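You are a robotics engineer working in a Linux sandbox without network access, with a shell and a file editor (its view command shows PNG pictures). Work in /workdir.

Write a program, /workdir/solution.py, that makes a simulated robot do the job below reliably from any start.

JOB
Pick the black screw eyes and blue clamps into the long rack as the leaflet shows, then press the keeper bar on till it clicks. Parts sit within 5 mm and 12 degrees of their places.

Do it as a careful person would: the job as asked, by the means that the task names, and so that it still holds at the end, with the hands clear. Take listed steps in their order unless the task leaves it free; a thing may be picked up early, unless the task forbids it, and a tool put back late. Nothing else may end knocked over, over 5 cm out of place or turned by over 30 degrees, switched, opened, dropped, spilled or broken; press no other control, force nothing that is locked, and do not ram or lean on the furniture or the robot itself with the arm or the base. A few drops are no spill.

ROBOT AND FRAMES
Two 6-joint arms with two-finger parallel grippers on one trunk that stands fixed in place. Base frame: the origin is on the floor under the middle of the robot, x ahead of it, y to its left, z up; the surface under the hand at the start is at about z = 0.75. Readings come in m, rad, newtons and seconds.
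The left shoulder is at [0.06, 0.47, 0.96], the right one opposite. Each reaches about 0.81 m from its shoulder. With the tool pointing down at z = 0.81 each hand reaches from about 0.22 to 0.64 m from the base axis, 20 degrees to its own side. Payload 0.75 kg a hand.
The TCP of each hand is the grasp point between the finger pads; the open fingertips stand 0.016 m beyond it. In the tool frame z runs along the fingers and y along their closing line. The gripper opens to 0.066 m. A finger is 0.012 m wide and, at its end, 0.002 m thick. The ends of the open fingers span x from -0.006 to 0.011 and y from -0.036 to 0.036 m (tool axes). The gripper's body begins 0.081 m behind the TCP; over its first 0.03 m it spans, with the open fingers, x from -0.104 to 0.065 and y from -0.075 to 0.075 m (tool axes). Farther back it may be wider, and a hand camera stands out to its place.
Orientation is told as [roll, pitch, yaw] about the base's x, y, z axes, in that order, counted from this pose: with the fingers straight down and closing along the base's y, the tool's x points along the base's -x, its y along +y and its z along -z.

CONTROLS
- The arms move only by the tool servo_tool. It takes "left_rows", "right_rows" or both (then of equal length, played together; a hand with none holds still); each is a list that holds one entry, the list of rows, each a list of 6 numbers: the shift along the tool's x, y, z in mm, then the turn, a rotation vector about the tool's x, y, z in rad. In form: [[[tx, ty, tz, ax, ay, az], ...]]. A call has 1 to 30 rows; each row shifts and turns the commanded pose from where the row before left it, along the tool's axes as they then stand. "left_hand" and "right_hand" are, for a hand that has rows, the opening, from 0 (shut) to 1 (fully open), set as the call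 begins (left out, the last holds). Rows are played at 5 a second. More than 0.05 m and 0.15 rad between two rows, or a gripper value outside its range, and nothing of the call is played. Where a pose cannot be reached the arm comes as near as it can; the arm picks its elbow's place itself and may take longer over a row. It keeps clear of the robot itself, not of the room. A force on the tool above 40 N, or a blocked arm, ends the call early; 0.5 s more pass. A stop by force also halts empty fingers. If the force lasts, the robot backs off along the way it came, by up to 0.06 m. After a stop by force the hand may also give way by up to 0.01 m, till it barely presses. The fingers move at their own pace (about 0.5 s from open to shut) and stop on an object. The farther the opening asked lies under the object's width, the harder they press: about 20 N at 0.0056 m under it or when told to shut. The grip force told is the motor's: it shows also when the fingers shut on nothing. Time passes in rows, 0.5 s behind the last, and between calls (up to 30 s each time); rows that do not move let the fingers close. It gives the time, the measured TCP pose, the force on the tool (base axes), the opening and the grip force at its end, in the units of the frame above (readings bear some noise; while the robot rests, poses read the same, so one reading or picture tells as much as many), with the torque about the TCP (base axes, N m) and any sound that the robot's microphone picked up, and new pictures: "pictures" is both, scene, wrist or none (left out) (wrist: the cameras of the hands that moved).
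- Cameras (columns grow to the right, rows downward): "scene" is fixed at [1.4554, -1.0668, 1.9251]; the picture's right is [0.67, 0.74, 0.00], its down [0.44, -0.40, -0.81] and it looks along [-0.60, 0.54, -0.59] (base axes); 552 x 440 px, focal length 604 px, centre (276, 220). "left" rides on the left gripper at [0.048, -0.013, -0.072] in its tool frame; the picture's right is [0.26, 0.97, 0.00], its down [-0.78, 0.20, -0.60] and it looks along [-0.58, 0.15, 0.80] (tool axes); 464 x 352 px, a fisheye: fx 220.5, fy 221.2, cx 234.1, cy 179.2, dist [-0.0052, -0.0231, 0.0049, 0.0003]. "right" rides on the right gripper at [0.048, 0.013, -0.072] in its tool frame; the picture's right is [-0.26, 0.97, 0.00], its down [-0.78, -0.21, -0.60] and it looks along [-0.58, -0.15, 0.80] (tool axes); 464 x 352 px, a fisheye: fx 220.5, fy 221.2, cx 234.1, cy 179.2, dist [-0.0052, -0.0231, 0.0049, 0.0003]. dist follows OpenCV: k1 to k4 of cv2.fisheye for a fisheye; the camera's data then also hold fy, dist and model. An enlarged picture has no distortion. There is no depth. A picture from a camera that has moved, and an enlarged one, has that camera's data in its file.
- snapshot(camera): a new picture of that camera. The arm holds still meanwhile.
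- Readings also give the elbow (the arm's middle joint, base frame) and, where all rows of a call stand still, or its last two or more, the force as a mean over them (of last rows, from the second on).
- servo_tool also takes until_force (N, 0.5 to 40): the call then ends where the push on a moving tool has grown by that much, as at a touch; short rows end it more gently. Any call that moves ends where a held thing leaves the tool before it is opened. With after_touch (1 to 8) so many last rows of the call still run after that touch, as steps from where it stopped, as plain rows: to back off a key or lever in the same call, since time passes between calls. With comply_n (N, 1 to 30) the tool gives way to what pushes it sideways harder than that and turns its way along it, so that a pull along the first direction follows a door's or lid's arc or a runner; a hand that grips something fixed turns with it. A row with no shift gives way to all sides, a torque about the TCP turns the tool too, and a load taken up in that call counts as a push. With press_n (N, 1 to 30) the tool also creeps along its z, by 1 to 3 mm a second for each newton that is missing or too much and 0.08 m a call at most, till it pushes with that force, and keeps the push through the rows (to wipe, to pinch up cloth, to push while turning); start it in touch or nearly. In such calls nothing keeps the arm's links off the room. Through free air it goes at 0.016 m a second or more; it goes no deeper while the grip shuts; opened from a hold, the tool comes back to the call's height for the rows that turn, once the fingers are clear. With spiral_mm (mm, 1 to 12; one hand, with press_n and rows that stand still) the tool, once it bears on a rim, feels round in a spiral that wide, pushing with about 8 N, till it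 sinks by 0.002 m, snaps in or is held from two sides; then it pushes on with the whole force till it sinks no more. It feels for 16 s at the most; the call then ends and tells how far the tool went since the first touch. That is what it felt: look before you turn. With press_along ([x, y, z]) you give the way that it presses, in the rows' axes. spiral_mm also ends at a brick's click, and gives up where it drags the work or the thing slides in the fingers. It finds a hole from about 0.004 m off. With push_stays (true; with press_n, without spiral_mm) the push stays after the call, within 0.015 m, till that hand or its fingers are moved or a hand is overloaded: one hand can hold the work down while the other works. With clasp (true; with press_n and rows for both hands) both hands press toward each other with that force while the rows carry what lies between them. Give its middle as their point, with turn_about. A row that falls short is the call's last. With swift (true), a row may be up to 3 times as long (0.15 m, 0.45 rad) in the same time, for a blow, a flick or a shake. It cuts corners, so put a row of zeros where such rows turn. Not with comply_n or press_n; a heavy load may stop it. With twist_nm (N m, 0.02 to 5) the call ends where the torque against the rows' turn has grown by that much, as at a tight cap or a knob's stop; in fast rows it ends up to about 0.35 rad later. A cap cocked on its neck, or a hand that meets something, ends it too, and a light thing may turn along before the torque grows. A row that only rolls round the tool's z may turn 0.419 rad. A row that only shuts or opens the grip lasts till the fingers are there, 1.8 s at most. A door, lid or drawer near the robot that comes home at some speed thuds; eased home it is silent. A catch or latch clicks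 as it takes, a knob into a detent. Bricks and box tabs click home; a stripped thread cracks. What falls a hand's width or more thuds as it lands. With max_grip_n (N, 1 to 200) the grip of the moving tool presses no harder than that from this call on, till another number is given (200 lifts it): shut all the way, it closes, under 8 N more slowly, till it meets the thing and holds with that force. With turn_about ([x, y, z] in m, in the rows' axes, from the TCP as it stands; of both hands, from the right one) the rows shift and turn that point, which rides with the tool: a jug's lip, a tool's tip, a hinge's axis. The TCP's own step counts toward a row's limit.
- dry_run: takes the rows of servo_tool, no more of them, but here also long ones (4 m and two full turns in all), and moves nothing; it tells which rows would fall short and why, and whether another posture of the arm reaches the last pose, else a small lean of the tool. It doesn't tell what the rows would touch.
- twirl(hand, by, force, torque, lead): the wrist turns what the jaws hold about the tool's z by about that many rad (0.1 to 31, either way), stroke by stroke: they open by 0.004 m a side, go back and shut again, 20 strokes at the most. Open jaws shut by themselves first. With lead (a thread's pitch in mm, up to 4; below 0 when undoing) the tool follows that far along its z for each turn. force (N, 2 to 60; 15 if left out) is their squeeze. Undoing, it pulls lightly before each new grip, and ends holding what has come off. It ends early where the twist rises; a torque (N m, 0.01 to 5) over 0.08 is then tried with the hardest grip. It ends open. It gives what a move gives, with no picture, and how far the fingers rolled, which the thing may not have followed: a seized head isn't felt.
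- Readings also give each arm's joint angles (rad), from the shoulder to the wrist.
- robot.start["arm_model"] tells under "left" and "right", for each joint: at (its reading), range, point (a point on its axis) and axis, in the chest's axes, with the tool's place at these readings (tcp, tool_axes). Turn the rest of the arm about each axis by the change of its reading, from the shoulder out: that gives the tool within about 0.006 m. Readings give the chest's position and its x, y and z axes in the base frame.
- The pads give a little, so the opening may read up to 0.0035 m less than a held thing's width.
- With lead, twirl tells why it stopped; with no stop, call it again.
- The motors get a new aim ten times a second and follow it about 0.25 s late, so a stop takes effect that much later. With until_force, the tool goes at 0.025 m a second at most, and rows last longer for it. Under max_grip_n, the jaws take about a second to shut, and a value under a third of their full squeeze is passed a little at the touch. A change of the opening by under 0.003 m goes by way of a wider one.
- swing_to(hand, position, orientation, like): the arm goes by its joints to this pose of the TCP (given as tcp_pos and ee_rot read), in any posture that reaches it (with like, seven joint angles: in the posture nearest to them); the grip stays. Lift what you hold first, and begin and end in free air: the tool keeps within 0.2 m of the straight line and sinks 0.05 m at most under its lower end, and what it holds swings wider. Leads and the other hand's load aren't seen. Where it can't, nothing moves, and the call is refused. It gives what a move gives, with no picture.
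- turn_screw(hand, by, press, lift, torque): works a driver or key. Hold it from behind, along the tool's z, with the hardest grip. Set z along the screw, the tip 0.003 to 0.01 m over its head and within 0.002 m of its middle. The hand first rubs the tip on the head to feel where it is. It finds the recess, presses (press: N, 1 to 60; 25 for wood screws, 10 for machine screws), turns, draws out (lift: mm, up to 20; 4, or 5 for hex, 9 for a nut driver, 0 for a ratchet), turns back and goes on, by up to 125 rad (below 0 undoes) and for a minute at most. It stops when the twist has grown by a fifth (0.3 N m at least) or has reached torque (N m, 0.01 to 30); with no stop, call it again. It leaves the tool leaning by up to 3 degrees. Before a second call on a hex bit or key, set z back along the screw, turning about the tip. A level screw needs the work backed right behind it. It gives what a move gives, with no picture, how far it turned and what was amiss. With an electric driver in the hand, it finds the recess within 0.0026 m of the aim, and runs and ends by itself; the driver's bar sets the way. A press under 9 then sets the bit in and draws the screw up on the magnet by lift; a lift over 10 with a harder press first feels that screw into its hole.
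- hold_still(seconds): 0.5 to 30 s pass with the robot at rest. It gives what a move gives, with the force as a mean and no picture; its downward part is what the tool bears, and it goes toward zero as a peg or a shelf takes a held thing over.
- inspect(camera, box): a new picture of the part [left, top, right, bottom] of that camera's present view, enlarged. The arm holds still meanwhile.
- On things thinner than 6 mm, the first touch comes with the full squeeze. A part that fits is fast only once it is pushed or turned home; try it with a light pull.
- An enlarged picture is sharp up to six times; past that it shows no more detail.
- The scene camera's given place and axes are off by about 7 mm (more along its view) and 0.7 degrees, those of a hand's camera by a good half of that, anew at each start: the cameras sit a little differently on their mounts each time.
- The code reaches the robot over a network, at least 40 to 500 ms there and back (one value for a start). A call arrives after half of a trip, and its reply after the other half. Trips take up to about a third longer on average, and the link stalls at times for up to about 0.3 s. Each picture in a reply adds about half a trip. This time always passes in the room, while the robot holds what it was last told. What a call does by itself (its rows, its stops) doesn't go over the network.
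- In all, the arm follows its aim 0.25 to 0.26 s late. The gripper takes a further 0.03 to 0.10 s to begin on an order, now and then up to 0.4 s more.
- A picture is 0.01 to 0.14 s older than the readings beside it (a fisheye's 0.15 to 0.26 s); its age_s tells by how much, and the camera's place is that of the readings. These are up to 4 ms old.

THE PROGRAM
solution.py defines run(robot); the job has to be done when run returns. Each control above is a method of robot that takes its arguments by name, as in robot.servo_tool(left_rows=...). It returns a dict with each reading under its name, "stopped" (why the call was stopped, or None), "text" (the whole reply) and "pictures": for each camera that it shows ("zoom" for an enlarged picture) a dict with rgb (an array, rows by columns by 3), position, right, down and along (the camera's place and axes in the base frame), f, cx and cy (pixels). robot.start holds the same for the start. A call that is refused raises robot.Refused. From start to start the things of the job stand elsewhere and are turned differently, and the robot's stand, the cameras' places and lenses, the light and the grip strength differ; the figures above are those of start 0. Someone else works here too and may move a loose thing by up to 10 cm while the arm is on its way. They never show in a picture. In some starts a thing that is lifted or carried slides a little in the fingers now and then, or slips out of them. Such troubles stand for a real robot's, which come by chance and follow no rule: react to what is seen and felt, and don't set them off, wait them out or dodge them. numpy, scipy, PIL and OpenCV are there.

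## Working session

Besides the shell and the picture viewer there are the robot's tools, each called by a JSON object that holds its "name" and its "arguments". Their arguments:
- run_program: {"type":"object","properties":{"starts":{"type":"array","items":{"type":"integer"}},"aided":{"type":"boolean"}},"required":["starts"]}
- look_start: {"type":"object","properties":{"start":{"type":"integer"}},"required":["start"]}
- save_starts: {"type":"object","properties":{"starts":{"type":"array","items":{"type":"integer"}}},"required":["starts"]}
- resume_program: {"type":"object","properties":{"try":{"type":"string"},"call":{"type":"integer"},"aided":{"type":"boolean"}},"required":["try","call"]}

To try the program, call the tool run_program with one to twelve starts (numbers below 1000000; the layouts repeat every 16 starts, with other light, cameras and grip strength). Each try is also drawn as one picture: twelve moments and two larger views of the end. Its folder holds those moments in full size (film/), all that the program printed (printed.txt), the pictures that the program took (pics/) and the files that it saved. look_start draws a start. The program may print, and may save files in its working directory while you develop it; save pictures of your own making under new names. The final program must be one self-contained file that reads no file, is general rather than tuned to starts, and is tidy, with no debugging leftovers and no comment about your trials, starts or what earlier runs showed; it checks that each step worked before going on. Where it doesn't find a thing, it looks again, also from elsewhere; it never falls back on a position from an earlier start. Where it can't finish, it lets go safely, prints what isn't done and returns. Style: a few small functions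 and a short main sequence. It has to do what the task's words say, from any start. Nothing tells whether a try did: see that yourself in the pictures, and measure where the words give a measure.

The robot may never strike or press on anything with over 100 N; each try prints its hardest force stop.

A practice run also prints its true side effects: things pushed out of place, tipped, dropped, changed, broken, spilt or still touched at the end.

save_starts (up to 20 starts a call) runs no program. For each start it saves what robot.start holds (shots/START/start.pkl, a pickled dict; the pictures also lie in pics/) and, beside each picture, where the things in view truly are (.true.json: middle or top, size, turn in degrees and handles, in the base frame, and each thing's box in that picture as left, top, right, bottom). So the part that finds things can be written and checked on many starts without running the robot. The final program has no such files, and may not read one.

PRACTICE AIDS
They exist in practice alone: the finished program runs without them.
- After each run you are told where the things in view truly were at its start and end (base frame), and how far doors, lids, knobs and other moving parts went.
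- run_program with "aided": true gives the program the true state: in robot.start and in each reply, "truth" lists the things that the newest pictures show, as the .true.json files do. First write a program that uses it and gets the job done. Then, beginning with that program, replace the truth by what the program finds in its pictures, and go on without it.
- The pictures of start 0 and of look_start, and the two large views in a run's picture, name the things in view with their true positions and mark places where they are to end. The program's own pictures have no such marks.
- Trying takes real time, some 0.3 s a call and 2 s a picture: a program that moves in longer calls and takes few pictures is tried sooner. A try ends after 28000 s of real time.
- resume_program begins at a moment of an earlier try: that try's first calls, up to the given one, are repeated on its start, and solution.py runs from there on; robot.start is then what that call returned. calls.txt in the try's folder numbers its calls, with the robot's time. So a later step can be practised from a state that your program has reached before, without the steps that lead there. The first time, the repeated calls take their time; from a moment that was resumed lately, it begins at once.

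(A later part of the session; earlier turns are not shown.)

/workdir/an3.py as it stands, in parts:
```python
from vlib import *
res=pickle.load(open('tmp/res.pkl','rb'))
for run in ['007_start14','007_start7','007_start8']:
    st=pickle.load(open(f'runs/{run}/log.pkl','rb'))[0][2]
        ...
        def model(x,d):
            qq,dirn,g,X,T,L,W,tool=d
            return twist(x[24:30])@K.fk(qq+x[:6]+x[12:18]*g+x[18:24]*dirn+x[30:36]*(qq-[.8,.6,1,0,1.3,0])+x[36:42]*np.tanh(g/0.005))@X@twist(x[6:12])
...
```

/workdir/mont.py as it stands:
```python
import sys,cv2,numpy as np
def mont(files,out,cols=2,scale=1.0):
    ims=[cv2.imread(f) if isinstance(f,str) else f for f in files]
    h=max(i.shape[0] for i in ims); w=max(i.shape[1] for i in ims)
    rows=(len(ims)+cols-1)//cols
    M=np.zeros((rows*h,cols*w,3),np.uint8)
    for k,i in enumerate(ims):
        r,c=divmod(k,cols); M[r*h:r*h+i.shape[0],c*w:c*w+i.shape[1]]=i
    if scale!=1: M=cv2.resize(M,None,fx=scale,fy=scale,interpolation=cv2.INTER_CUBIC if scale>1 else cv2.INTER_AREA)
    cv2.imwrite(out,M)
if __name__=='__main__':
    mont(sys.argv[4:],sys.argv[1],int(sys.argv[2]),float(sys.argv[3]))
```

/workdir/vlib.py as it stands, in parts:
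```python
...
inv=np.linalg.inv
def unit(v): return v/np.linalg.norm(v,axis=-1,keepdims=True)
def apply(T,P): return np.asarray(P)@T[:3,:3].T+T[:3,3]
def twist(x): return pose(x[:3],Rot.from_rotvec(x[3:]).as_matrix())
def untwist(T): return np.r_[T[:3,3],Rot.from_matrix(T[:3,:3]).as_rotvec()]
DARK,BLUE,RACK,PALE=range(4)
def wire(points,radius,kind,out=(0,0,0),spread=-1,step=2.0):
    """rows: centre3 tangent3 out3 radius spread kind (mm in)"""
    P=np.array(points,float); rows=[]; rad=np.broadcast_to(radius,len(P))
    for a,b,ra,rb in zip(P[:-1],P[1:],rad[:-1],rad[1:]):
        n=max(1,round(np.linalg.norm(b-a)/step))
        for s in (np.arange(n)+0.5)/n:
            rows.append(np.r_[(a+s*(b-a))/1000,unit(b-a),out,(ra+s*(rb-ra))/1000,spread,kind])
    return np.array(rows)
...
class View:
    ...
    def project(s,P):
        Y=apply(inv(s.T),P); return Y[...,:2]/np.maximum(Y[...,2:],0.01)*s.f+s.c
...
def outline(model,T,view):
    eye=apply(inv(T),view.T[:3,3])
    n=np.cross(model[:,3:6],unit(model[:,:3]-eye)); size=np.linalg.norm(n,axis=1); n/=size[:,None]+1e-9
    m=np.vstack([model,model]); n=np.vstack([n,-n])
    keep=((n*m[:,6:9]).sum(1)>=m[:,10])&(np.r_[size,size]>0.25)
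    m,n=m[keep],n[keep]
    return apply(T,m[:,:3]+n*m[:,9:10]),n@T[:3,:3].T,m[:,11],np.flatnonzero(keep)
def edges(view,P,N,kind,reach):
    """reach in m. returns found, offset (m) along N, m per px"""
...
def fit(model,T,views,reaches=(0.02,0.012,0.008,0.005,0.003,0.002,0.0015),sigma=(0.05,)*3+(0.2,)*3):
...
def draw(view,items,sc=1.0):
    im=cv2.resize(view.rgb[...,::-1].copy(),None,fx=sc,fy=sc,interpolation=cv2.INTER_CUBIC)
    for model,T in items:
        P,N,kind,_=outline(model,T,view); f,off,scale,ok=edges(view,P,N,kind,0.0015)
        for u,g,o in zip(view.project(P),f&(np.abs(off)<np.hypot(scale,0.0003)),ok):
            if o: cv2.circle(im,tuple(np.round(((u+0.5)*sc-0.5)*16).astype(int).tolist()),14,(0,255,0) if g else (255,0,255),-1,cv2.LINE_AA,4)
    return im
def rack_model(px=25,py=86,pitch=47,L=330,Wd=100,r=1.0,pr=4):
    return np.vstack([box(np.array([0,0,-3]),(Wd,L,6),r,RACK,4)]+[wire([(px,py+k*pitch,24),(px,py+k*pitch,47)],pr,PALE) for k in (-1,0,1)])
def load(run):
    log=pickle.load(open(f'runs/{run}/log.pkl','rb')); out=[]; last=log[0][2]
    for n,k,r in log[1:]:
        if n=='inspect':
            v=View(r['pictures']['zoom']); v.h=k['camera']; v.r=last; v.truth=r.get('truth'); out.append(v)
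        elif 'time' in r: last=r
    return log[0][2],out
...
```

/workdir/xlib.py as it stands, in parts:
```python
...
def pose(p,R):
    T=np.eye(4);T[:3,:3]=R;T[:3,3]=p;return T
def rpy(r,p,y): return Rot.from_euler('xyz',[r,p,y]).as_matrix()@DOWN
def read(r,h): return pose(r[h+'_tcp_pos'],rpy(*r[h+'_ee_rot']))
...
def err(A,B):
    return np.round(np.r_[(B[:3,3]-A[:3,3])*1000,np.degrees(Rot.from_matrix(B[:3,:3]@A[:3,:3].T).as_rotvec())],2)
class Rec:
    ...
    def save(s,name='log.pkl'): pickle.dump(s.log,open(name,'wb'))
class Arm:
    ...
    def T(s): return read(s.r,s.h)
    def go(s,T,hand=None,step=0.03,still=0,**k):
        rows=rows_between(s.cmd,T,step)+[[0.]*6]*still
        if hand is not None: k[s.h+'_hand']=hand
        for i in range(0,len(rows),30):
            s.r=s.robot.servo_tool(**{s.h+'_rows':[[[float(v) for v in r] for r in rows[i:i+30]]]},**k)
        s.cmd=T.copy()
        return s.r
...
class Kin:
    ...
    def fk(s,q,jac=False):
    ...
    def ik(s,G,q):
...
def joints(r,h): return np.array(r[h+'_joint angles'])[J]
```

```bash
cd /workdir
cat >> xlib.py <<'EOF'
def zoom(robot,A,P):
    p=robot.start['pictures'][A.h]; X=np.linalg.inv(read(robot.start,A.h))@pose(p['position'],np.c_[p['right'],p['down'],p['along']])
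    C=np.linalg.inv(A.T@X); Y=np.array(P)@C[:3,:3].T+C[:3,3]; n=Y[:,:2]/Y[:,2:]
    c=np.array([n.min(0),n.max(0)]); r=np.linalg.norm(c,axis=1,keepdims=True); uv=c/r*np.arctan(r)*p['f']+[p['cx'],p['cy']]
    return robot.inspect(camera=A.h,box=np.clip(uv,0,[464,352]).round().astype(int).ravel().tolist())
def cube(c,r): return np.array(c)+r*np.vstack([np.eye(3),-np.eye(3)])
def szoom(robot,c,w=46):
    p=robot.start['pictures']['scene']; Y=(np.array(c)-p['position'])@np.c_[p['right'],p['down'],p['along']]; u,v=Y[:2]/Y[2]*p['f']+[p['cx'],p['cy']]
    return robot.inspect(camera='scene',box=[int(max(0,u-w)),int(max(0,v-w*0.8)),int(min(552,u+w)),int(min(440,v+w*.8))])
EOF
cat > e4.py <<'EOF'
def run(robot):
    robot=Rec(robot)
    A=Arm(robot,'left'); B=Arm(robot,'right'); B.go(pose([0.2,-0.27,1.1],rpy(0,0,0.6)))
    for c,r,back in (([0.319,-0.006,0.764],0.05,0.035),([0.273,0.088,0.767],0.04,0.035)):
        for yaw,off,z in ((0,0.03,0.05),(-0.7,-0.03,0.04),(1.0,-0.02,0.04),(1.9,0.025,0.05)) if c[0]>0.3 else ((0,0.03,0.045),(-0.6,-0.03,0.035),(0.9,-0.02,0.035),(0.3,-0.05,0.03)):
            R=rpy(0,0,yaw); A.go(pose(np.array(c)-R@[off,0,z],R),still=3); zoom(robot,A,cube(c,r))
    A.go(pose([0.4,0.1,0.9],rpy(0,0,0)))
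    for c,r in (([0.43,0.1,0.78],0.09),([0.41,-0.04,0.77],0.085)):
        for yaw,off,z in ((0,0.01,0.09),(0,-0.05,0.08),(1.2,-0.03,0.09),(-1.3,-0.03,0.09),(-2.2,-0.01,0.09),(-3.1,-0.02,0.08),(-3.1,0.02,0.09)):
            R=Rot.from_rotvec([-0.1,-0.1,0]).as_matrix()@rpy(0,0,yaw)
            A.go(pose(A.cmd[:3,3]+[0,0,0.02],rpy(0,0,-1)))
            A.go(pose(np.array(c)-R@[off,0,z],R),still=3); zoom(robot,A,cube(c,r))
    for yaw in (-2.4,-0.83,0.74):
        A.go(pose([0.45,0.1,0.86],rpy(0,0,yaw)),hand=0.4,still=2); szoom(robot,[0.45,0.1,0.9],60)
    n=np.array([-0.67,0.74,0])
    for yaw in (0.74,-0.83):
        R=Rot.from_rotvec(-0.75*n).as_matrix()@rpy(0,0,yaw)
        A.go(pose([0.5,0.14,0.9],R),still=2); szoom(robot,A.T[:3,3]-0.03*R[:,2],50); szoom(robot,A.T[:3,3]-0.1*R[:,2],150)
    robot.save()
EOF
cat xlib.py e4.py > solution.py
```

```text
(no output)
```

{"name": "run_program", "arguments": {"starts": [14], "aided": true}}

```text
start 14: the program ran to its end; ended at 140 s after 72 calls; force stops 0; side effects: none; picture: runs/008_start14/film.png
truly, at the start (base frame, m): peg rack middle [0.421, 0.005, 0.789], turned -89.0 degrees; black screw eye middle [0.339, 0.288, 0.763], turned -88.0 degrees; black screw eye middle [0.414, 0.281, 0.764], turned 109.0 degrees; black screw eye middle [0.319, -0.006, 0.764], turned 60.0 degrees; blue spring clamp middle [0.267, -0.175, 0.767], turned 88.0 degrees; blue spring clamp middle [0.273, 0.083, 0.767], turned -148.0 degrees; blue spring clamp middle [0.341, -0.228, 0.767], turned -47.0 degrees; keeper bar middle [0.459, -0.075, 0.775], turned -89.0 degrees; clamp lever middle [0.33, -0.24, 0.767], turned to -0.0 degrees (shut 0.0, open 27.0); clamp lever middle [0.283, -0.174, 0.767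], turned to -0.0 degrees (shut 0.0, open 27.0); clamp lever middle [0.264, 0.096, 0.767], turned to -0.0 degrees (shut 0.0, open 27.0); test pad middle [0.373, 0.004, 0.755], turned -89.0 degrees; rack leaflet middle [0.383, -0.575, 0.883], turned -85.0 degrees; screw eye middle [0.696, -0.267, 0.793], turned -75.0 degrees; spring clamp middle [0.697, -0.16, 0.796], turned 60.0 degrees; clamp lever middle [0.712, -0.167, 0.796], turned to -0.0 degrees (shut 0.0, open 27.0)
truly, at the end (base frame, m): peg rack middle [0.421, 0.005, 0.789], turned -89.0 degrees; black screw eye middle [0.339, 0.288, 0.763], turned -88.0 degrees; black screw eye middle [0.414, 0.281, 0.764], turned 109.0 degrees; black screw eye middle [0.319, -0.006, 0.764], turned 60.0 degrees; blue spring clamp middle [0.267, -0.175, 0.767], turned 88.0 degrees; blue spring clamp middle [0.273, 0.083, 0.767], turned -148.0 degrees; blue spring clamp middle [0.341, -0.228, 0.767], turned -47.0 degrees; keeper bar middle [0.459, -0.075, 0.775], turned -89.0 degrees; clamp lever middle [0.283, -0.174, 0.767], turned to -0.0 degrees (shut 0.0, open 27.0); clamp lever middle [0.33, -0.24, 0.767], turned to -0.0 degrees (shut 0.0, open 27.0); test pad middle [0.373, 0.004, 0.755], turned -89.0 degrees; clamp lever middle [0.264, 0.096, 0.767], turned to -0.0 degrees (shut 0.0, open 27.0); spring clamp middle [0.697, -0.16, 0.796], turned 60.0 degrees; clamp lever middle [0.712, -0.167, 0.796], turned to -0.0 degrees (shut 0.0, open 27.0); screw eye middle [0.696, -0.267, 0.793], turned -75.0 degrees; rack leaflet middle [0.383, -0.575, 0.883], turned -85.0 degrees
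truly, parts that move: clamp lever turns from 0 (shut) to 27 (open) degrees: -0 at the start, -0 to -0 on the way, -0 at the end; clamp lever turns from 0 (shut) to 27 (open) degrees: -0 at the start, -0 to -0 on the way, -0 at the end; clamp lever turns from 0 (shut) to 27 (open) degrees: -0 at the start, -0 to -0 on the way, -0 at the end; clamp lever turns from 0 (shut) to 27 (open) degrees: -0 at the start, -0 to -0 on the way, -0 at the end
```

```bash
cd /workdir; P=runs/008_start14/pics; python3 mont.py tmp/a.png 4 0.9 $(ls $P/*zoom*.png | sed -n '1p;2p;5p;6p;9p;10p;14p;16p'); python3 mont.py tmp/b.png 3 1 $(ls $P/*zoom*.png | tail -6)
```

```text
(no output)
```

View /workdir/tmp/a.png

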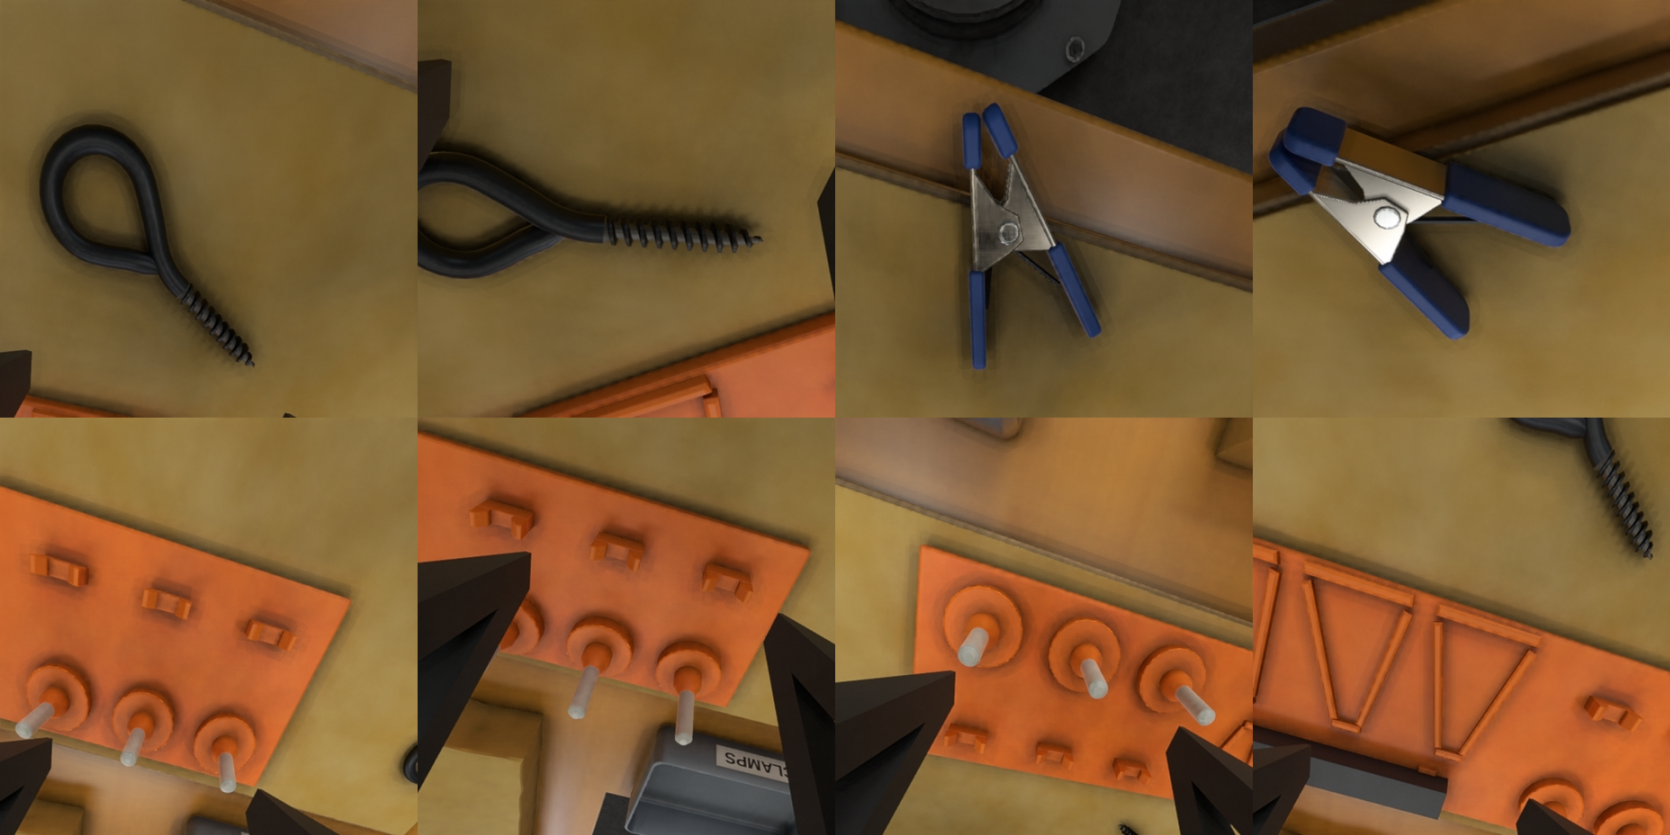

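View /workdir/tmp/b.png

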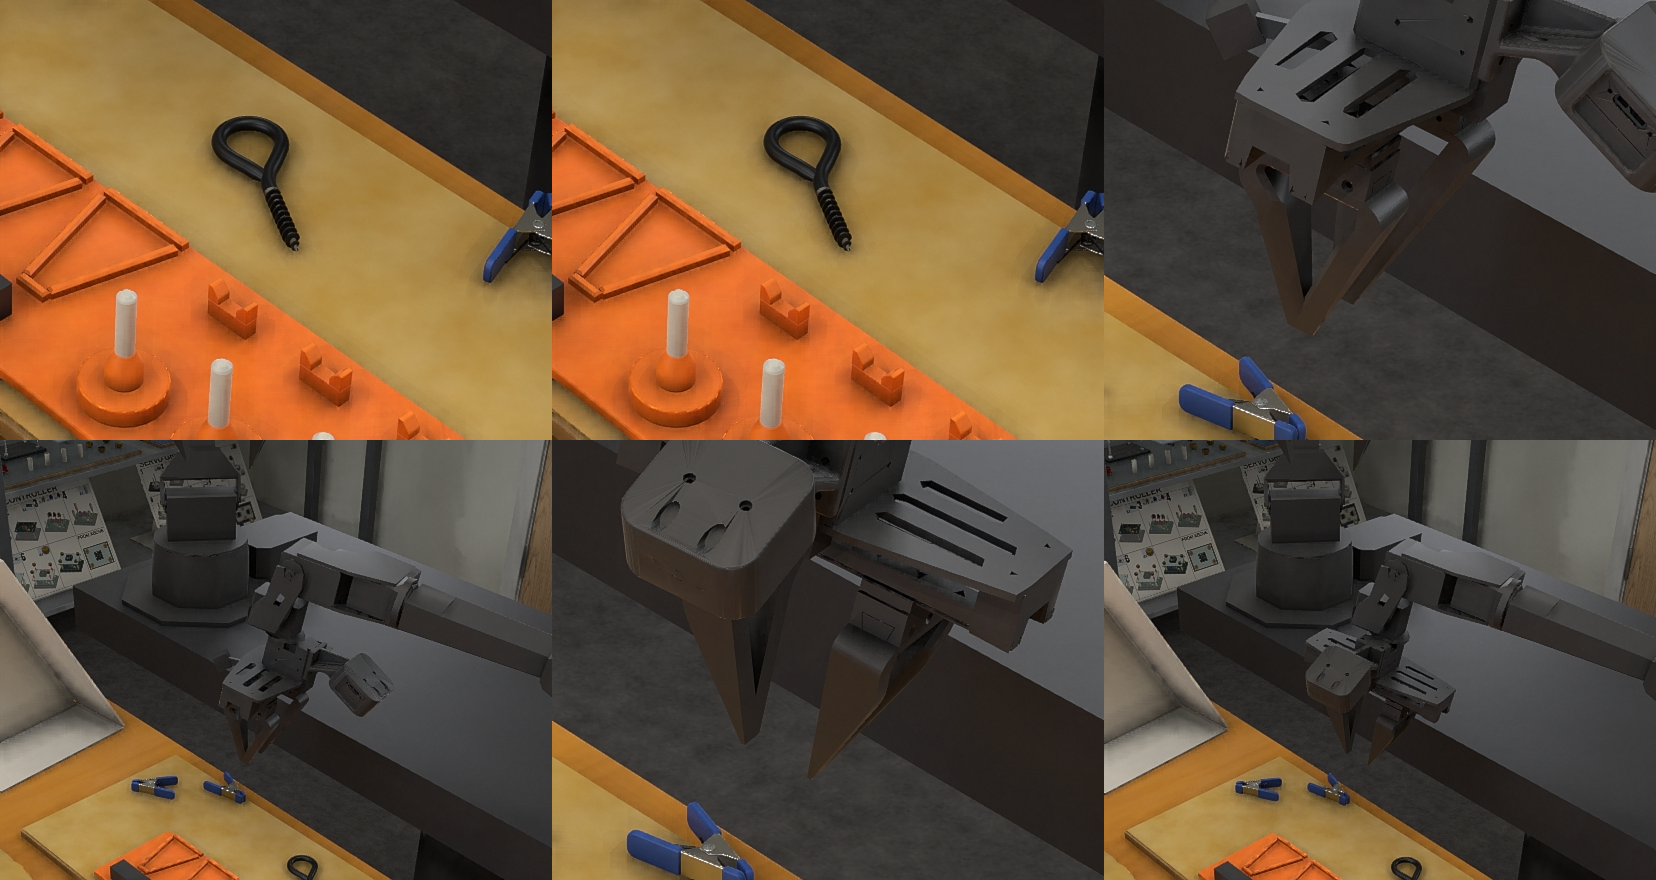

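```bash
cd /workdir; python3 - <<'EOF'
from xlib import *
np.set_printoptions(suppress=True,linewidth=200,precision=3)
log=pickle.load(open('runs/008_start14/log.pkl','rb'))
st=log[0][2]; K=Kin(st,'left'); cmd=read(st,'left'); base=set(log[2][2])
for i,(n,k,r) in enumerate(log[1:]):
    if n!='servo_tool' or 'left_rows' not in k: continue
    for row in k['left_rows'][0]: cmd=cmd@pose(np.array(row[:3])/1000,Rot.from_rotvec(row[3:]).as_matrix())
    e=err(cmd,read(r,'left'))
    if np.abs(e).max()>12 or set(r)-base: print(i,cmd[:3,3],joints(r,'left'),e,r['stopped'],{a:r[a] for a in set(r)-base})
EOF
```

```text
42 [ 0.411 -0.031  0.88 ] [0.965 1.173 0.239 0.002 1.653 0.522] [ -3.48  -2.52 -10.1   -4.27  -1.35  31.94] None {'left hand out of reach, approached as far as the arm can': 'row 5 (row 5: the arm is stretched; short by 0.003 m and 0.105 rad)'}
43 [ 0.352 -0.032  0.844] [ 1.087  1.012  0.728 -0.115  1.248  1.674] [ 11.42 -30.22 -22.22  -3.56  -0.94  31.83] None {}
45 [ 0.352 -0.032  0.864] [ 1.063  1.14   0.363 -0.003  1.566  0.618] [  6.12 -31.52 -11.92  -4.16  -1.21  31.88] None {}
46 [ 0.39  -0.059  0.861] [ 1.033  1.225  0.211 -0.089  1.522  2.66 ] [11.13 -8.19 -9.9  -4.05 -1.46 24.51] None {'left hand out of reach, approached as far as the arm can': 'row 19 (row 19: joint 2 at its end (1 is at the shoulder); short by 0.004 m and 0.122 rad)'}
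48 [ 0.39  -0.059  0.881] [ 1.014  1.208  0.236 -0.033  1.529  1.957] [ 10.43  -4.79 -28.7  -11.32   2.54 111.17] None {'left hand out of reach, approached as far as the arm can': 'row 7 (row 7: joint 2 at its end (1 is at the shoulder); short by 0.003 m and 0.122 rad)'}
49 [ 0.393 -0.002  0.855] [ 1.054  1.194  0.271 -0.08   1.517  1.901] [ -7.49 -68.29  -4.92 -15.3   10.5  121.64] None {'left hand out of reach, approached as far as the arm can': 'row 2 (row 2: joint 2 at its end (1 is at the shoulder); short by 0.02 m and 0.105 rad)'}
51 [ 0.393 -0.002  0.875] [1.025 0.949 0.756 0.024 1.204 2.133] [-13.29 -61.09 -23.32 -13.33   9.24 120.61] None {}
52 [ 0.407 -0.023  0.859] [ 1.018  1.014  0.649 -0.075  1.33   0.976] [-11.33 -22.14 -15.48 -14.5   10.16 121.59] None {}
54 [ 0.407 -0.023  0.879] [0.986 0.881 0.885 0.035 1.147 2.089] [-16.33 -18.44 -26.38 -13.17   9.19 120.49] None {}
55 [ 0.422 -0.031  0.851] [ 0.997  0.944  0.82  -0.079  1.227  0.072] [-22.81   3.1  -18.51 -14.57  10.07 122.  ] None {}
57 [ 0.422 -0.031  0.871] [0.97  0.833 1.016 0.042 1.063 2.072] [-31.31   5.2  -29.31 -13.21   9.37 120.72] None {}
58 [ 0.381 -0.032  0.857] [ 0.983  1.166  0.342 -0.024  1.487  0.555] [ 31.76 -17.34 -12.69 -15.6   15.88 151.6 ] None {'left hand out of reach, approached as far as the arm can': 'row 14 (row 14: the arm is stretched; short by 0.003 m and 0.052 rad)'}
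60 [0.45 0.1  0.86] [ 1.229  1.077  0.522 -0.061  1.279  1.489] [-162.8  -233.    -11.3   -15.26   14.53  150.82] None {}
62 [0.45 0.1  0.86] [ 1.229  1.077  0.534 -0.059  1.271  3.056] [-163.   -232.3   -14.7   -15.02   14.38  150.47] None {}
64 [0.45 0.1  0.86] [ 1.229  1.077  0.532 -0.059  1.271  3.056] [-162.9  -232.4   -14.3   -16.02   -0.36   61.42] None {'left hand out of reach, approached as far as the arm can': 'row 1 (row 1: joint 6 at its end (1 is at the shoulder); short by 0.001 m and 0.122 rad)'}
66 [0.5  0.14 0.9 ] [ 1.229  1.178  0.281 -0.063  1.496  3.056] [-214.5  -264.    -42.5   -54.55   11.55   55.95] None {'left hand out of reach, approached as far as the arm can': 'row 2 (row 2: joint 2, 6 at its end (1 is at the shoulder); short by 0.008 m and 0.087 rad)'}
69 [0.5  0.14 0.9 ] [ 1.227  1.206  0.216 -0.065  1.531  1.487] [-214.1  -264.    -40.7   -54.65   11.3    56.14] None {}
```

```bash
cd /workdir
cat > an4.py <<'EOF'
from vlib import *
from mont import mont
def ring(c,R,r,kind,n=12):
    a=np.arange(n)*2*np.pi/n; o=np.c_[np.cos(a),np.sin(a),0*a]
    return np.c_[(c+R*o)/1000,np.cross([0,0,1],o),(o+[0,0,1])/2**.5,np.tile([r/1000,0.707,kind],(n,1))]
M0=np.vstack([rack_model()]+[ring(np.array([25,86+47*k,48]),2.5,1.5,PALE) for k in (-1,0,1)])
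def rack(g):
    M=M0.copy(); p=M[:,11]==RACK
    M[p,0]*=1+g[0]/100; M[p,1]*=1+g[1]/330
    k=np.round((M[~p,1]-0.086)/0.047)
    M[~p,0]+=g[2]/1000; M[~p,1]+=(g[3]+k*g[4])/1000; M[~p,2]+=g[5]/1000; M[~p,9]+=g[6]/1000
    return M
def grav(K,q):
    F,Jm=K.fk(q,True); return (Jm[:3].T+np.cross(Jm[3:].T,-0.12*F[:3,2]))[:,2]
def camera(K,x,v): return K.fk(v.q+x[:6]+x[12:18]*v.g+x[18:24]*(v.q-[.8,.6,1,0,1.3,0]))@v.X@twist(x[6:12])
SIG=np.array([[.03]*6,[.004]*3+[.007]*3,[.03,.03,.03,.3,.3,.3],[.02]*6]).ravel()
if __name__=='__main__':
  res=pickle.load(open('tmp/res.pkl','rb')); cal={}
  for run,h in (('007_start14','left'),('007_start14','right'),('007_start7','left'),('007_start7','right'),('007_start8','left'),('007_start8','right')):
    st,V=load(run); W=res[run,0][8]; K=Kin(st,h)
    for i,v in enumerate(V): v.T=res[run,i][2]; v.good=res[run,i][4]>100 and res[run,i][5]>0.9
    V=[v for v in V if v.h==h and v.good]; extra=[]
    if (run,h)==('007_start14','left'): extra=load('008_start14')[1][8:22]
    for v in V+extra:
        tool=read(v.r,h); v.q=K.ik(tool,joints(v.r,h)); v.g=grav(K,v.q); v.X=inv(K.fk(v.q))@v.told
    y=np.zeros(24+3+7+4); sig=np.r_[SIG,.001,.001,.007,[2]*7,0.02,0.02,0.5,1]; 
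    def Wy(y): return W@twist(np.r_[y[24:26],0,0,0,y[26]])
    for it in range(3):
        if it==1: V+=extra
        C=[]
        for v in V:
            if it: 
                v.T=camera(K,y,v); T=fit(rack(y[27:34]),Wy(y),[v],(0.004,0.002),(0.002,)*3+(0.01,)*3)[0]; v.T=Wy(y)@inv(T)@v.T
            M=rack(y[27:34]); P,N,kind,idx=outline(M,Wy(y),v); f,off,scale,ok=edges(v,P,N,kind,0.0015); f&=np.abs(off)<2*np.hypot(scale,0.0003)
            Y=apply(inv(v.T),(P+N*off[:,None])[f]); C.append((idx[f]%len(M),N[f]@Wy(y)[:3,:3],Y/Y[:,2:],N[f]@v.T[:3,:3],kind[f]))
        def fun(y,split=False):
            M=rack(y[27:34]); out=[]
            for v,(idx,n,Y,Nc,kind) in zip(V,C):
                Q=apply(inv(camera(K,y,v))@Wy(y),M[idx,:3]+n*M[idx,9:10]); Q=Q/Q[:,2:]
                out.append(((Q[:,:2]*(1+y[34:36])-Y[:,:2])*unit(Nc[:,:2])).sum(1)*v.f+y[36]*(kind==RACK)+y[37]*(kind==PALE))
            return out if split else np.r_[np.concatenate(out),y/sig]
        s=least_squares(fun,y,x_scale=sig,loss='soft_l1',f_scale=0.7,max_nfev=6); y=s.x
    print(run,h,'rms',np.sqrt(np.mean(s.fun**2)).round(3),'geom',y[27:34],'f',y[34:36]*100,'bias',y[36:])
    print('   ',np.round(y[:24].reshape(4,6)*1000,1).tolist())
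    if extra: print(np.array([np.sqrt(np.mean(r**2)) for r in fun(y,True)]).round(2))
    cal[run,h]=(y,Wy(y))
  pickle.dump(cal,open('tmp/cal.pkl','wb'))
EOF
time python3 an4.py
```

```text
007_start14 left rms 0.364 geom [-0.138  0.569  0.856  2.482 -0.076  0.033 -0.429] f [-0.347 -0.531] bias [0.234 0.27 ]
    [[-4.2, 11.7, -13.2, -3.2, 23.2, 9.8], [3.1, -0.2, -1.1, 7.7, -4.8, -2.0], [-0.0, 10.8, -6.2, -74.9, -90.8, 2.6], [0.4, 6.3, 7.9, 7.4, 7.2, -0.1]]
[0.29 0.37 0.26 0.61 0.34 0.21 0.31 0.31 0.36 0.13 0.29 0.18 0.19 0.21 0.27 0.27 0.26 0.27 0.24 0.45 0.4  0.33 0.17 0.39 0.43 0.51 0.35 0.58 0.37 0.38 0.23 1.1  0.65 0.35 0.9  0.11 0.24 0.67]
007_start14 right rms 0.263 geom [ 0.382  0.474  0.543  2.234  0.214  0.154 -0.633] f [-0.115 -0.063] bias [0.147 0.25 ]
    [[2.4, -14.9, 6.8, -13.2, 17.7, 33.9], [2.2, 3.7, 5.7, 5.2, -3.9, -1.6], [-0.0, -25.8, 44.1, -20.1, -203.7, -1.2], [-1.5, -0.8, 7.1, -1.3, 10.7, 0.5]]
007_start7 left rms 0.318 geom [-1.259 -0.304  1.108  2.28   0.397  0.214 -1.475] f [-0.625 -0.865] bias [0.442 0.986]
    [[10.4, 35.1, -20.0, -43.6, 20.9, 20.9], [-4.7, 0.8, 0.8, -8.7, 9.4, 3.5], [-0.0, 58.6, -37.9, -181.9, -142.1, 0.0], [-1.4, 23.4, 12.3, 13.0, 11.9, 0.6]]
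007_start7 right rms 0.286 geom [-0.13  -0.758  1.051  1.823 -0.173 -0.168 -0.56 ] f [0.096 0.301] bias [0.035 0.256]
    [[8.1, 4.8, 8.2, -34.4, 13.1, -13.6], [0.2, -4.8, -2.3, 3.3, -5.9, -7.2], [-0.0, 2.1, 20.5, -328.6, -161.6, -4.7], [-2.1, -0.1, 1.9, 19.7, 10.0, -0.1]]
007_start8 left rms 0.324 geom [ 0.977  2.338  1.473  2.906  0.14   0.258 -0.594] f [0.012 0.076] bias [0.045 0.276]
    [[29.2, -10.1, 12.7, -80.0, 16.0, 6.2], [-4.1, -5.5, -6.1, -1.0, 5.6, 5.3], [0.0, -26.7, 41.9, -72.3, -33.6, 0.1], [6.6, 3.2, 6.3, 5.5, 4.1, 0.7]]
007_start8 right rms 0.344 geom [1.473 3.746 0.985 1.719 0.333 0.635 0.133] f [0.157 0.211] bias [-0.28  -0.229]
    [[3.4, 28.6, -36.1, -17.6, 22.7, 42.0], [-0.2, -1.7, -1.5, -1.7, -1.9, 0.9], [0.0, -2.0, 2.5, 28.4, -406.2, -2.0], [-6.4, 8.0, 19.9, 1.4, 29.1, -2.4]]
real	0m18.310s
user	0m25.227s
sys	0m1.321s
```

```bash
cd /workdir; cat > an5.py <<'EOF'
from an4 import *
cal=pickle.load(open('tmp/cal.pkl','rb')); y,W=cal['007_start14','left']
st,V=load('008_start14'); K=Kin(st,'left')
def prep(v,K,y):
    tool=read(v.r,v.h); v.q=K.ik(tool,joints(v.r,v.h)); v.g=grav(K,v.q); v.X=inv(K.fk(v.q))@v.told; v.T=camera(K,y,v)
for v in V[:22]: prep(v,K,y)
RM=rack([0,0,1,2,0,0,-0.3])
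for v in V[8:22]:
    T=fit(RM,W,[v],(0.004,0.002,0.0015),(0.002,)*3+(0.005,)*3)[0]; v.T=W@inv(T)@v.T
def rect(v,T,z,x0,x1,y0,y1,sc=8,grid=10):
    xs=np.arange(x1,x0,-1/sc);ys=np.arange(y1,y0,-1/sc)
    X,Y=np.meshgrid(xs,ys,indexing='ij')
    uv=v.project(apply(T,np.c_[X.ravel(),Y.ravel(),np.full(X.size,z)]/1000)).reshape(*X.shape,2).astype(np.float32)
    im=cv2.remap(v.rgb[...,::-1].copy(),uv[...,0],uv[...,1],cv2.INTER_CUBIC); im=cv2.convertScaleAbs(im,alpha=1.3)
    o=im.copy()
    for x in range(int(np.ceil(x0/grid))*grid,int(x1)+1,grid):
        r=int((x1-x)*sc); cv2.line(o,(0,r),(im.shape[1],r),(255,255,255),1)
        for m in (o,im): cv2.putText(m,str(x),(0,r-2),0,0.4,(255,255,255),1)
    for y in range(int(np.ceil(y0/grid))*grid,int(y1)+1,grid):
        c=int((y1-y)*sc); cv2.line(o,(c,0),(c,im.shape[0]),(255,255,255),1)
        for m in (o,im): cv2.putText(m,str(y),(c+2,12),0,0.4,(255,255,255),1)
    return cv2.addWeighted(im,0.7,o,0.3,0)
def flat(x,y,z,yaw): return pose([x,y,z],Rot.from_euler('z',yaw,degrees=True).as_matrix())
if __name__=='__main__':
    a=np.hstack([rect(V[0],flat(0.319,-0.006,0.764,240),0,-50,50,-25,25,7,5),rect(V[4],flat(0.273,0.083,0.767,-148),0,-35,35,-35,15,10,5),rect(V[15],W,4,-55,15,-105,-35,10,5)])
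    cv2.imwrite('tmp/a.png',a)
    cv2.imwrite('tmp/b.png',np.hstack([rect(V[8],W,8,-45,-15,20,160,5),rect(V[20],W,4,-55,-25,-170,10,5)]))
EOF
python3 an5.py
```

```text
(no output)
```

View /workdir/tmp/a.png

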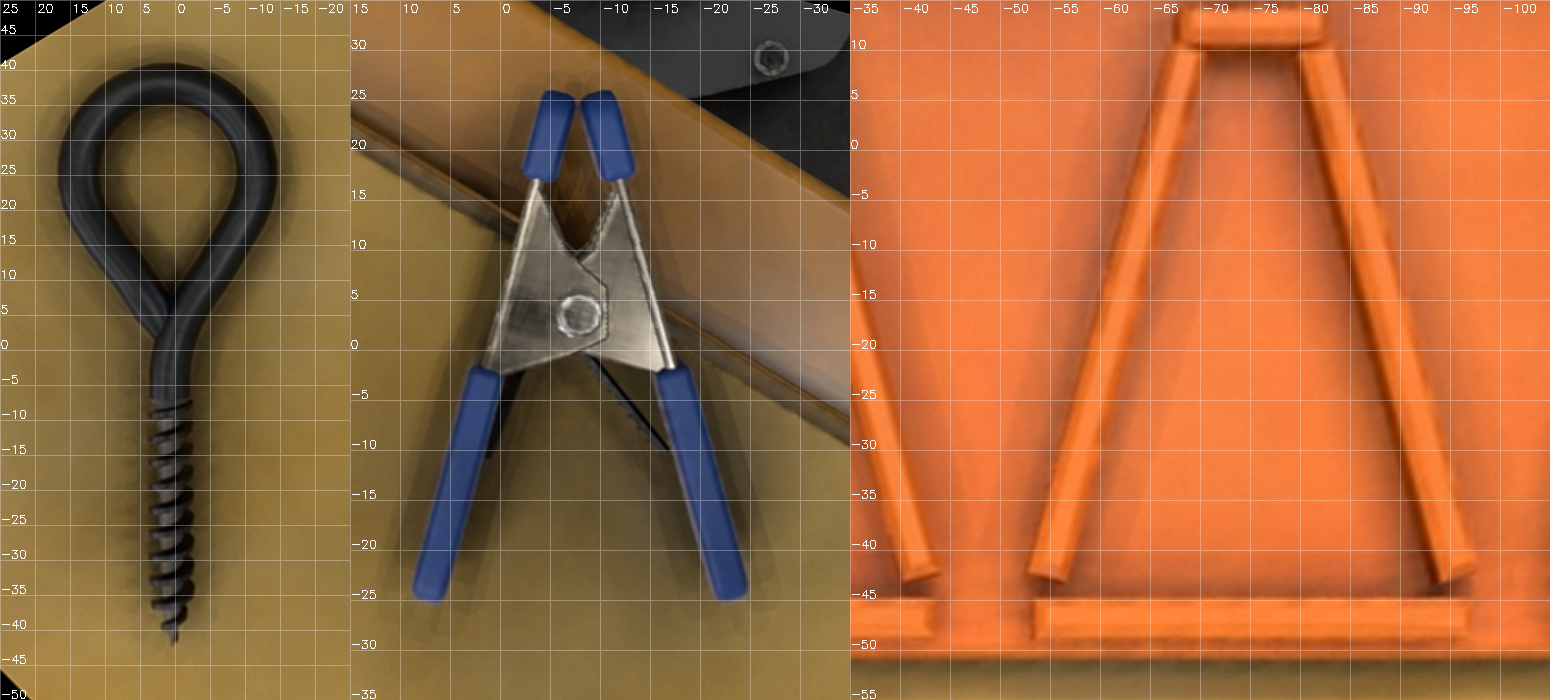

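View /workdir/tmp/b.png

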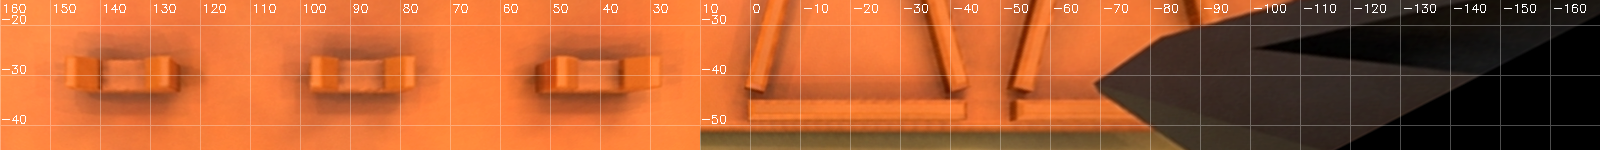

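```bash
cd /workdir
cat > an6.py <<'EOF'
from an5 import *
def fingers(g,w):
    a1,a2,t,s1,s2,s3,s4,u3,u4,z=g; L=26; rows=[]
    tip=np.array([(a1,0,z),(a2,0,z),(a2,t,z),(a1,t,z)])+[0,w/2,0]
    up=tip+L*np.array([(s1,0,-1),(s2,0,-1),(s3,u3,-1),(s4,u4,-1)])
    o=np.array([(1,-1,0.3),(-1,-1,0.3),(-1,1,0.7),(1,1,0.7)]); e=np.array([(0,-1,1),(-1,0,1.3),(0,1,1.4),(1,0,1.3)])
    for s in (1,-1):
        m=np.array([s,s,1])
        for i in range(4):
            rows.append(wire([tip[i]*m,up[i]*m],0,DARK,unit(o[i]*m),0.65,np.linalg.norm(tip[i]-up[i])/16))
            d=np.linalg.norm(tip[i]-tip[(i+1)%4])
            rows.append(wire([tip[i]*m,tip[(i+1)%4]*m],0,DARK,unit(e[i]*m),0.7,d/(1 if i%2 else 6)))
    return np.vstack(rows)
F=[];keys=list(cal)
for run in ['007_start14','007_start7','007_start8']:
    st,VV=load(run)
    for v in VV[25:28]+VV[55:58]:
        v.k=keys.index((run,v.h)); yy=cal[run,v.h][0]; prep(v,Kin(st,v.h),yy); v.X0=v.X@twist(yy[6:12]); v.w=v.r[v.h+'_gripper_width']*1000; F.append(v)
p=np.r_[3.5,-3.5,2,0.3,-0.3,-0.3,0.3,0.4,0.4,16,np.zeros(36)]; p0=p.copy()
sig=np.r_[2,2,2,[.2]*6,2,np.tile([.001,.001,.001,.002,.002,.02],6)]
def camT(p,v): return twist(p[10+6*v.k:16+6*v.k])@v.X0
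for reach in (0.005,0.004,0.003,0.002,0.001,0.001):
    C=[]
    for v in F:
        v.T=camT(p,v); M=fingers(p[:10],v.w); P,N,kind,idx=outline(M,np.eye(4),v); f,off,scale,ok=edges(v,P,N,kind,reach)
        Y=apply(inv(v.T),(P+N*off[:,None])[f]); C.append((idx[f]%len(M),Y/Y[:,2:],N[f]@v.T[:3,:3]))
    def fun(p):
        M=fingers(p[:10],0); out=[]; sgn=np.repeat([1,-1],len(M)//2)
        for v,(idx,Y,Nc) in zip(F,C):
            Q=apply(inv(camT(p,v)),M[idx,:3]+np.outer(sgn[idx],[0,v.w/2000,0])); Q=Q/Q[:,2:]
            out.append(((Q[:,:2]-Y[:,:2])*unit(Nc[:,:2])).sum(1)*v.f)
        return np.r_[np.concatenate(out),(p-p0)/sig]
    s=least_squares(fun,p,x_scale=sig,loss='cauchy',f_scale=reach*600,max_nfev=10); p=s.x
print(len(s.fun),np.median(np.abs(s.fun)),p[:10]); print(p[10:].reshape(6,6)*1000)
ims=[draw(v,[(fingers(p[:10],v.w),np.eye(4))],1.2)[140:400] for v in (F[0],F[1],F[4])]
def eye_model():
    a=np.radians(np.linspace(-124,124,28)); ring=np.c_[12.85*np.cos(a),12.85*np.sin(a),0*a]
    return np.vstack([wire(np.vstack([[-22,-0.6,0],ring,[-22,0.6,0]]),2.75,DARK),wire([(-25,0,0),(-32,0,0),(-34,0,0),(-61,0,0),(-66,0,0)],[2.75,2.75,2.5,2.5,0.8],DARK)])
def clamp_model():
    rows=[]
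    for s in (1,-1):
        R=Rot.from_euler('z',-s*14.7,degrees=True).as_matrix()
        for c,L in ((21.6,9),(-14.4,23.8)):
            b=box(np.array([c,0,0]),(L,3.2,12),1.4,BLUE,1.5)
            for j in (0,3,6): b[:,j:j+3]=b[:,j:j+3]@R.T
            b[:,1]+=s*0.0085; rows.append(b)
    return np.vstack(rows)
ims2=[]
for M,T0,vs in ((eye_model(),flat(0.319,-0.006,0.764,240)@twist([0.0254,0,0,0,0,0]),V[:4]),(clamp_model(),flat(0.273,0.083,0.767,-148)@twist([0.0005,-0.0078,0,0,0,0]),V[4:8])):
    for sub in [[v] for v in vs]+[vs]:
        T,H,n,q=fit(M,T0,sub,(0.004,0.003,0.002,0.001,0.001)); print(untwist(inv(T0)@T)*[1000,1000,1000,57.3,57.3,57.3],n,round(q,2))
    ims2+=[draw(v,[(M,T)],1.2) for v in vs[:3]]
mont(ims,'tmp/a.png',3); mont(ims2,'tmp/b.png',3)
EOF
time python3 an6.py
```

```text
578 0.3466110646188775 [ 4.772 -3.98   3.271  0.212 -0.157 -0.166  0.202  0.148  0.436 15.433]
[[  -4.719    2.393   10.069    6.505   -0.14   -33.073]
 [  -2.875    0.403   -1.479   -0.326    0.269   -3.308]
 [  -4.684    2.957    5.68     2.932   -0.161  -44.895]
 [  -7.459   -3.608   10.961    0.083    0.336  -13.582]
 [   5.916    0.076    0.466    0.151    0.001 -232.112]
 [   0.216    0.142   -0.066   -0.333   -0.252  -80.094]]
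[-0.241  1.082  0.734 -3.22  -2.105  0.831] 98 0.89
[-0.614  1.216 -1.001 -4.235  6.386  6.419] 38 0.81
[-0.301  0.577 -0.347 -1.419  1.478  0.841] 95 0.86
[-0.054  0.449  1.109  2.323  0.102  0.761] 99 0.89
[-0.023  0.618  0.703 -0.977 -0.375  0.936] 283 0.75
[ 0.133 -0.152 -4.83  -0.994  7.894  0.015] 50 0.98
[ 0.311  1.894 -3.511  0.762 -2.29  -1.311] 36 0.95
[ 0.259 -0.91  -2.594 -0.028 -3.134  1.383] 42 1.0
[-2.8   -0.021 -4.775  0.465 -2.358 -0.04 ] 34 0.92
[ 0.451 -0.054 -0.511  1.417  0.347  0.216] 151 0.88
real	0m10.200s
user	0m12.635s
sys	0m1.745s
```

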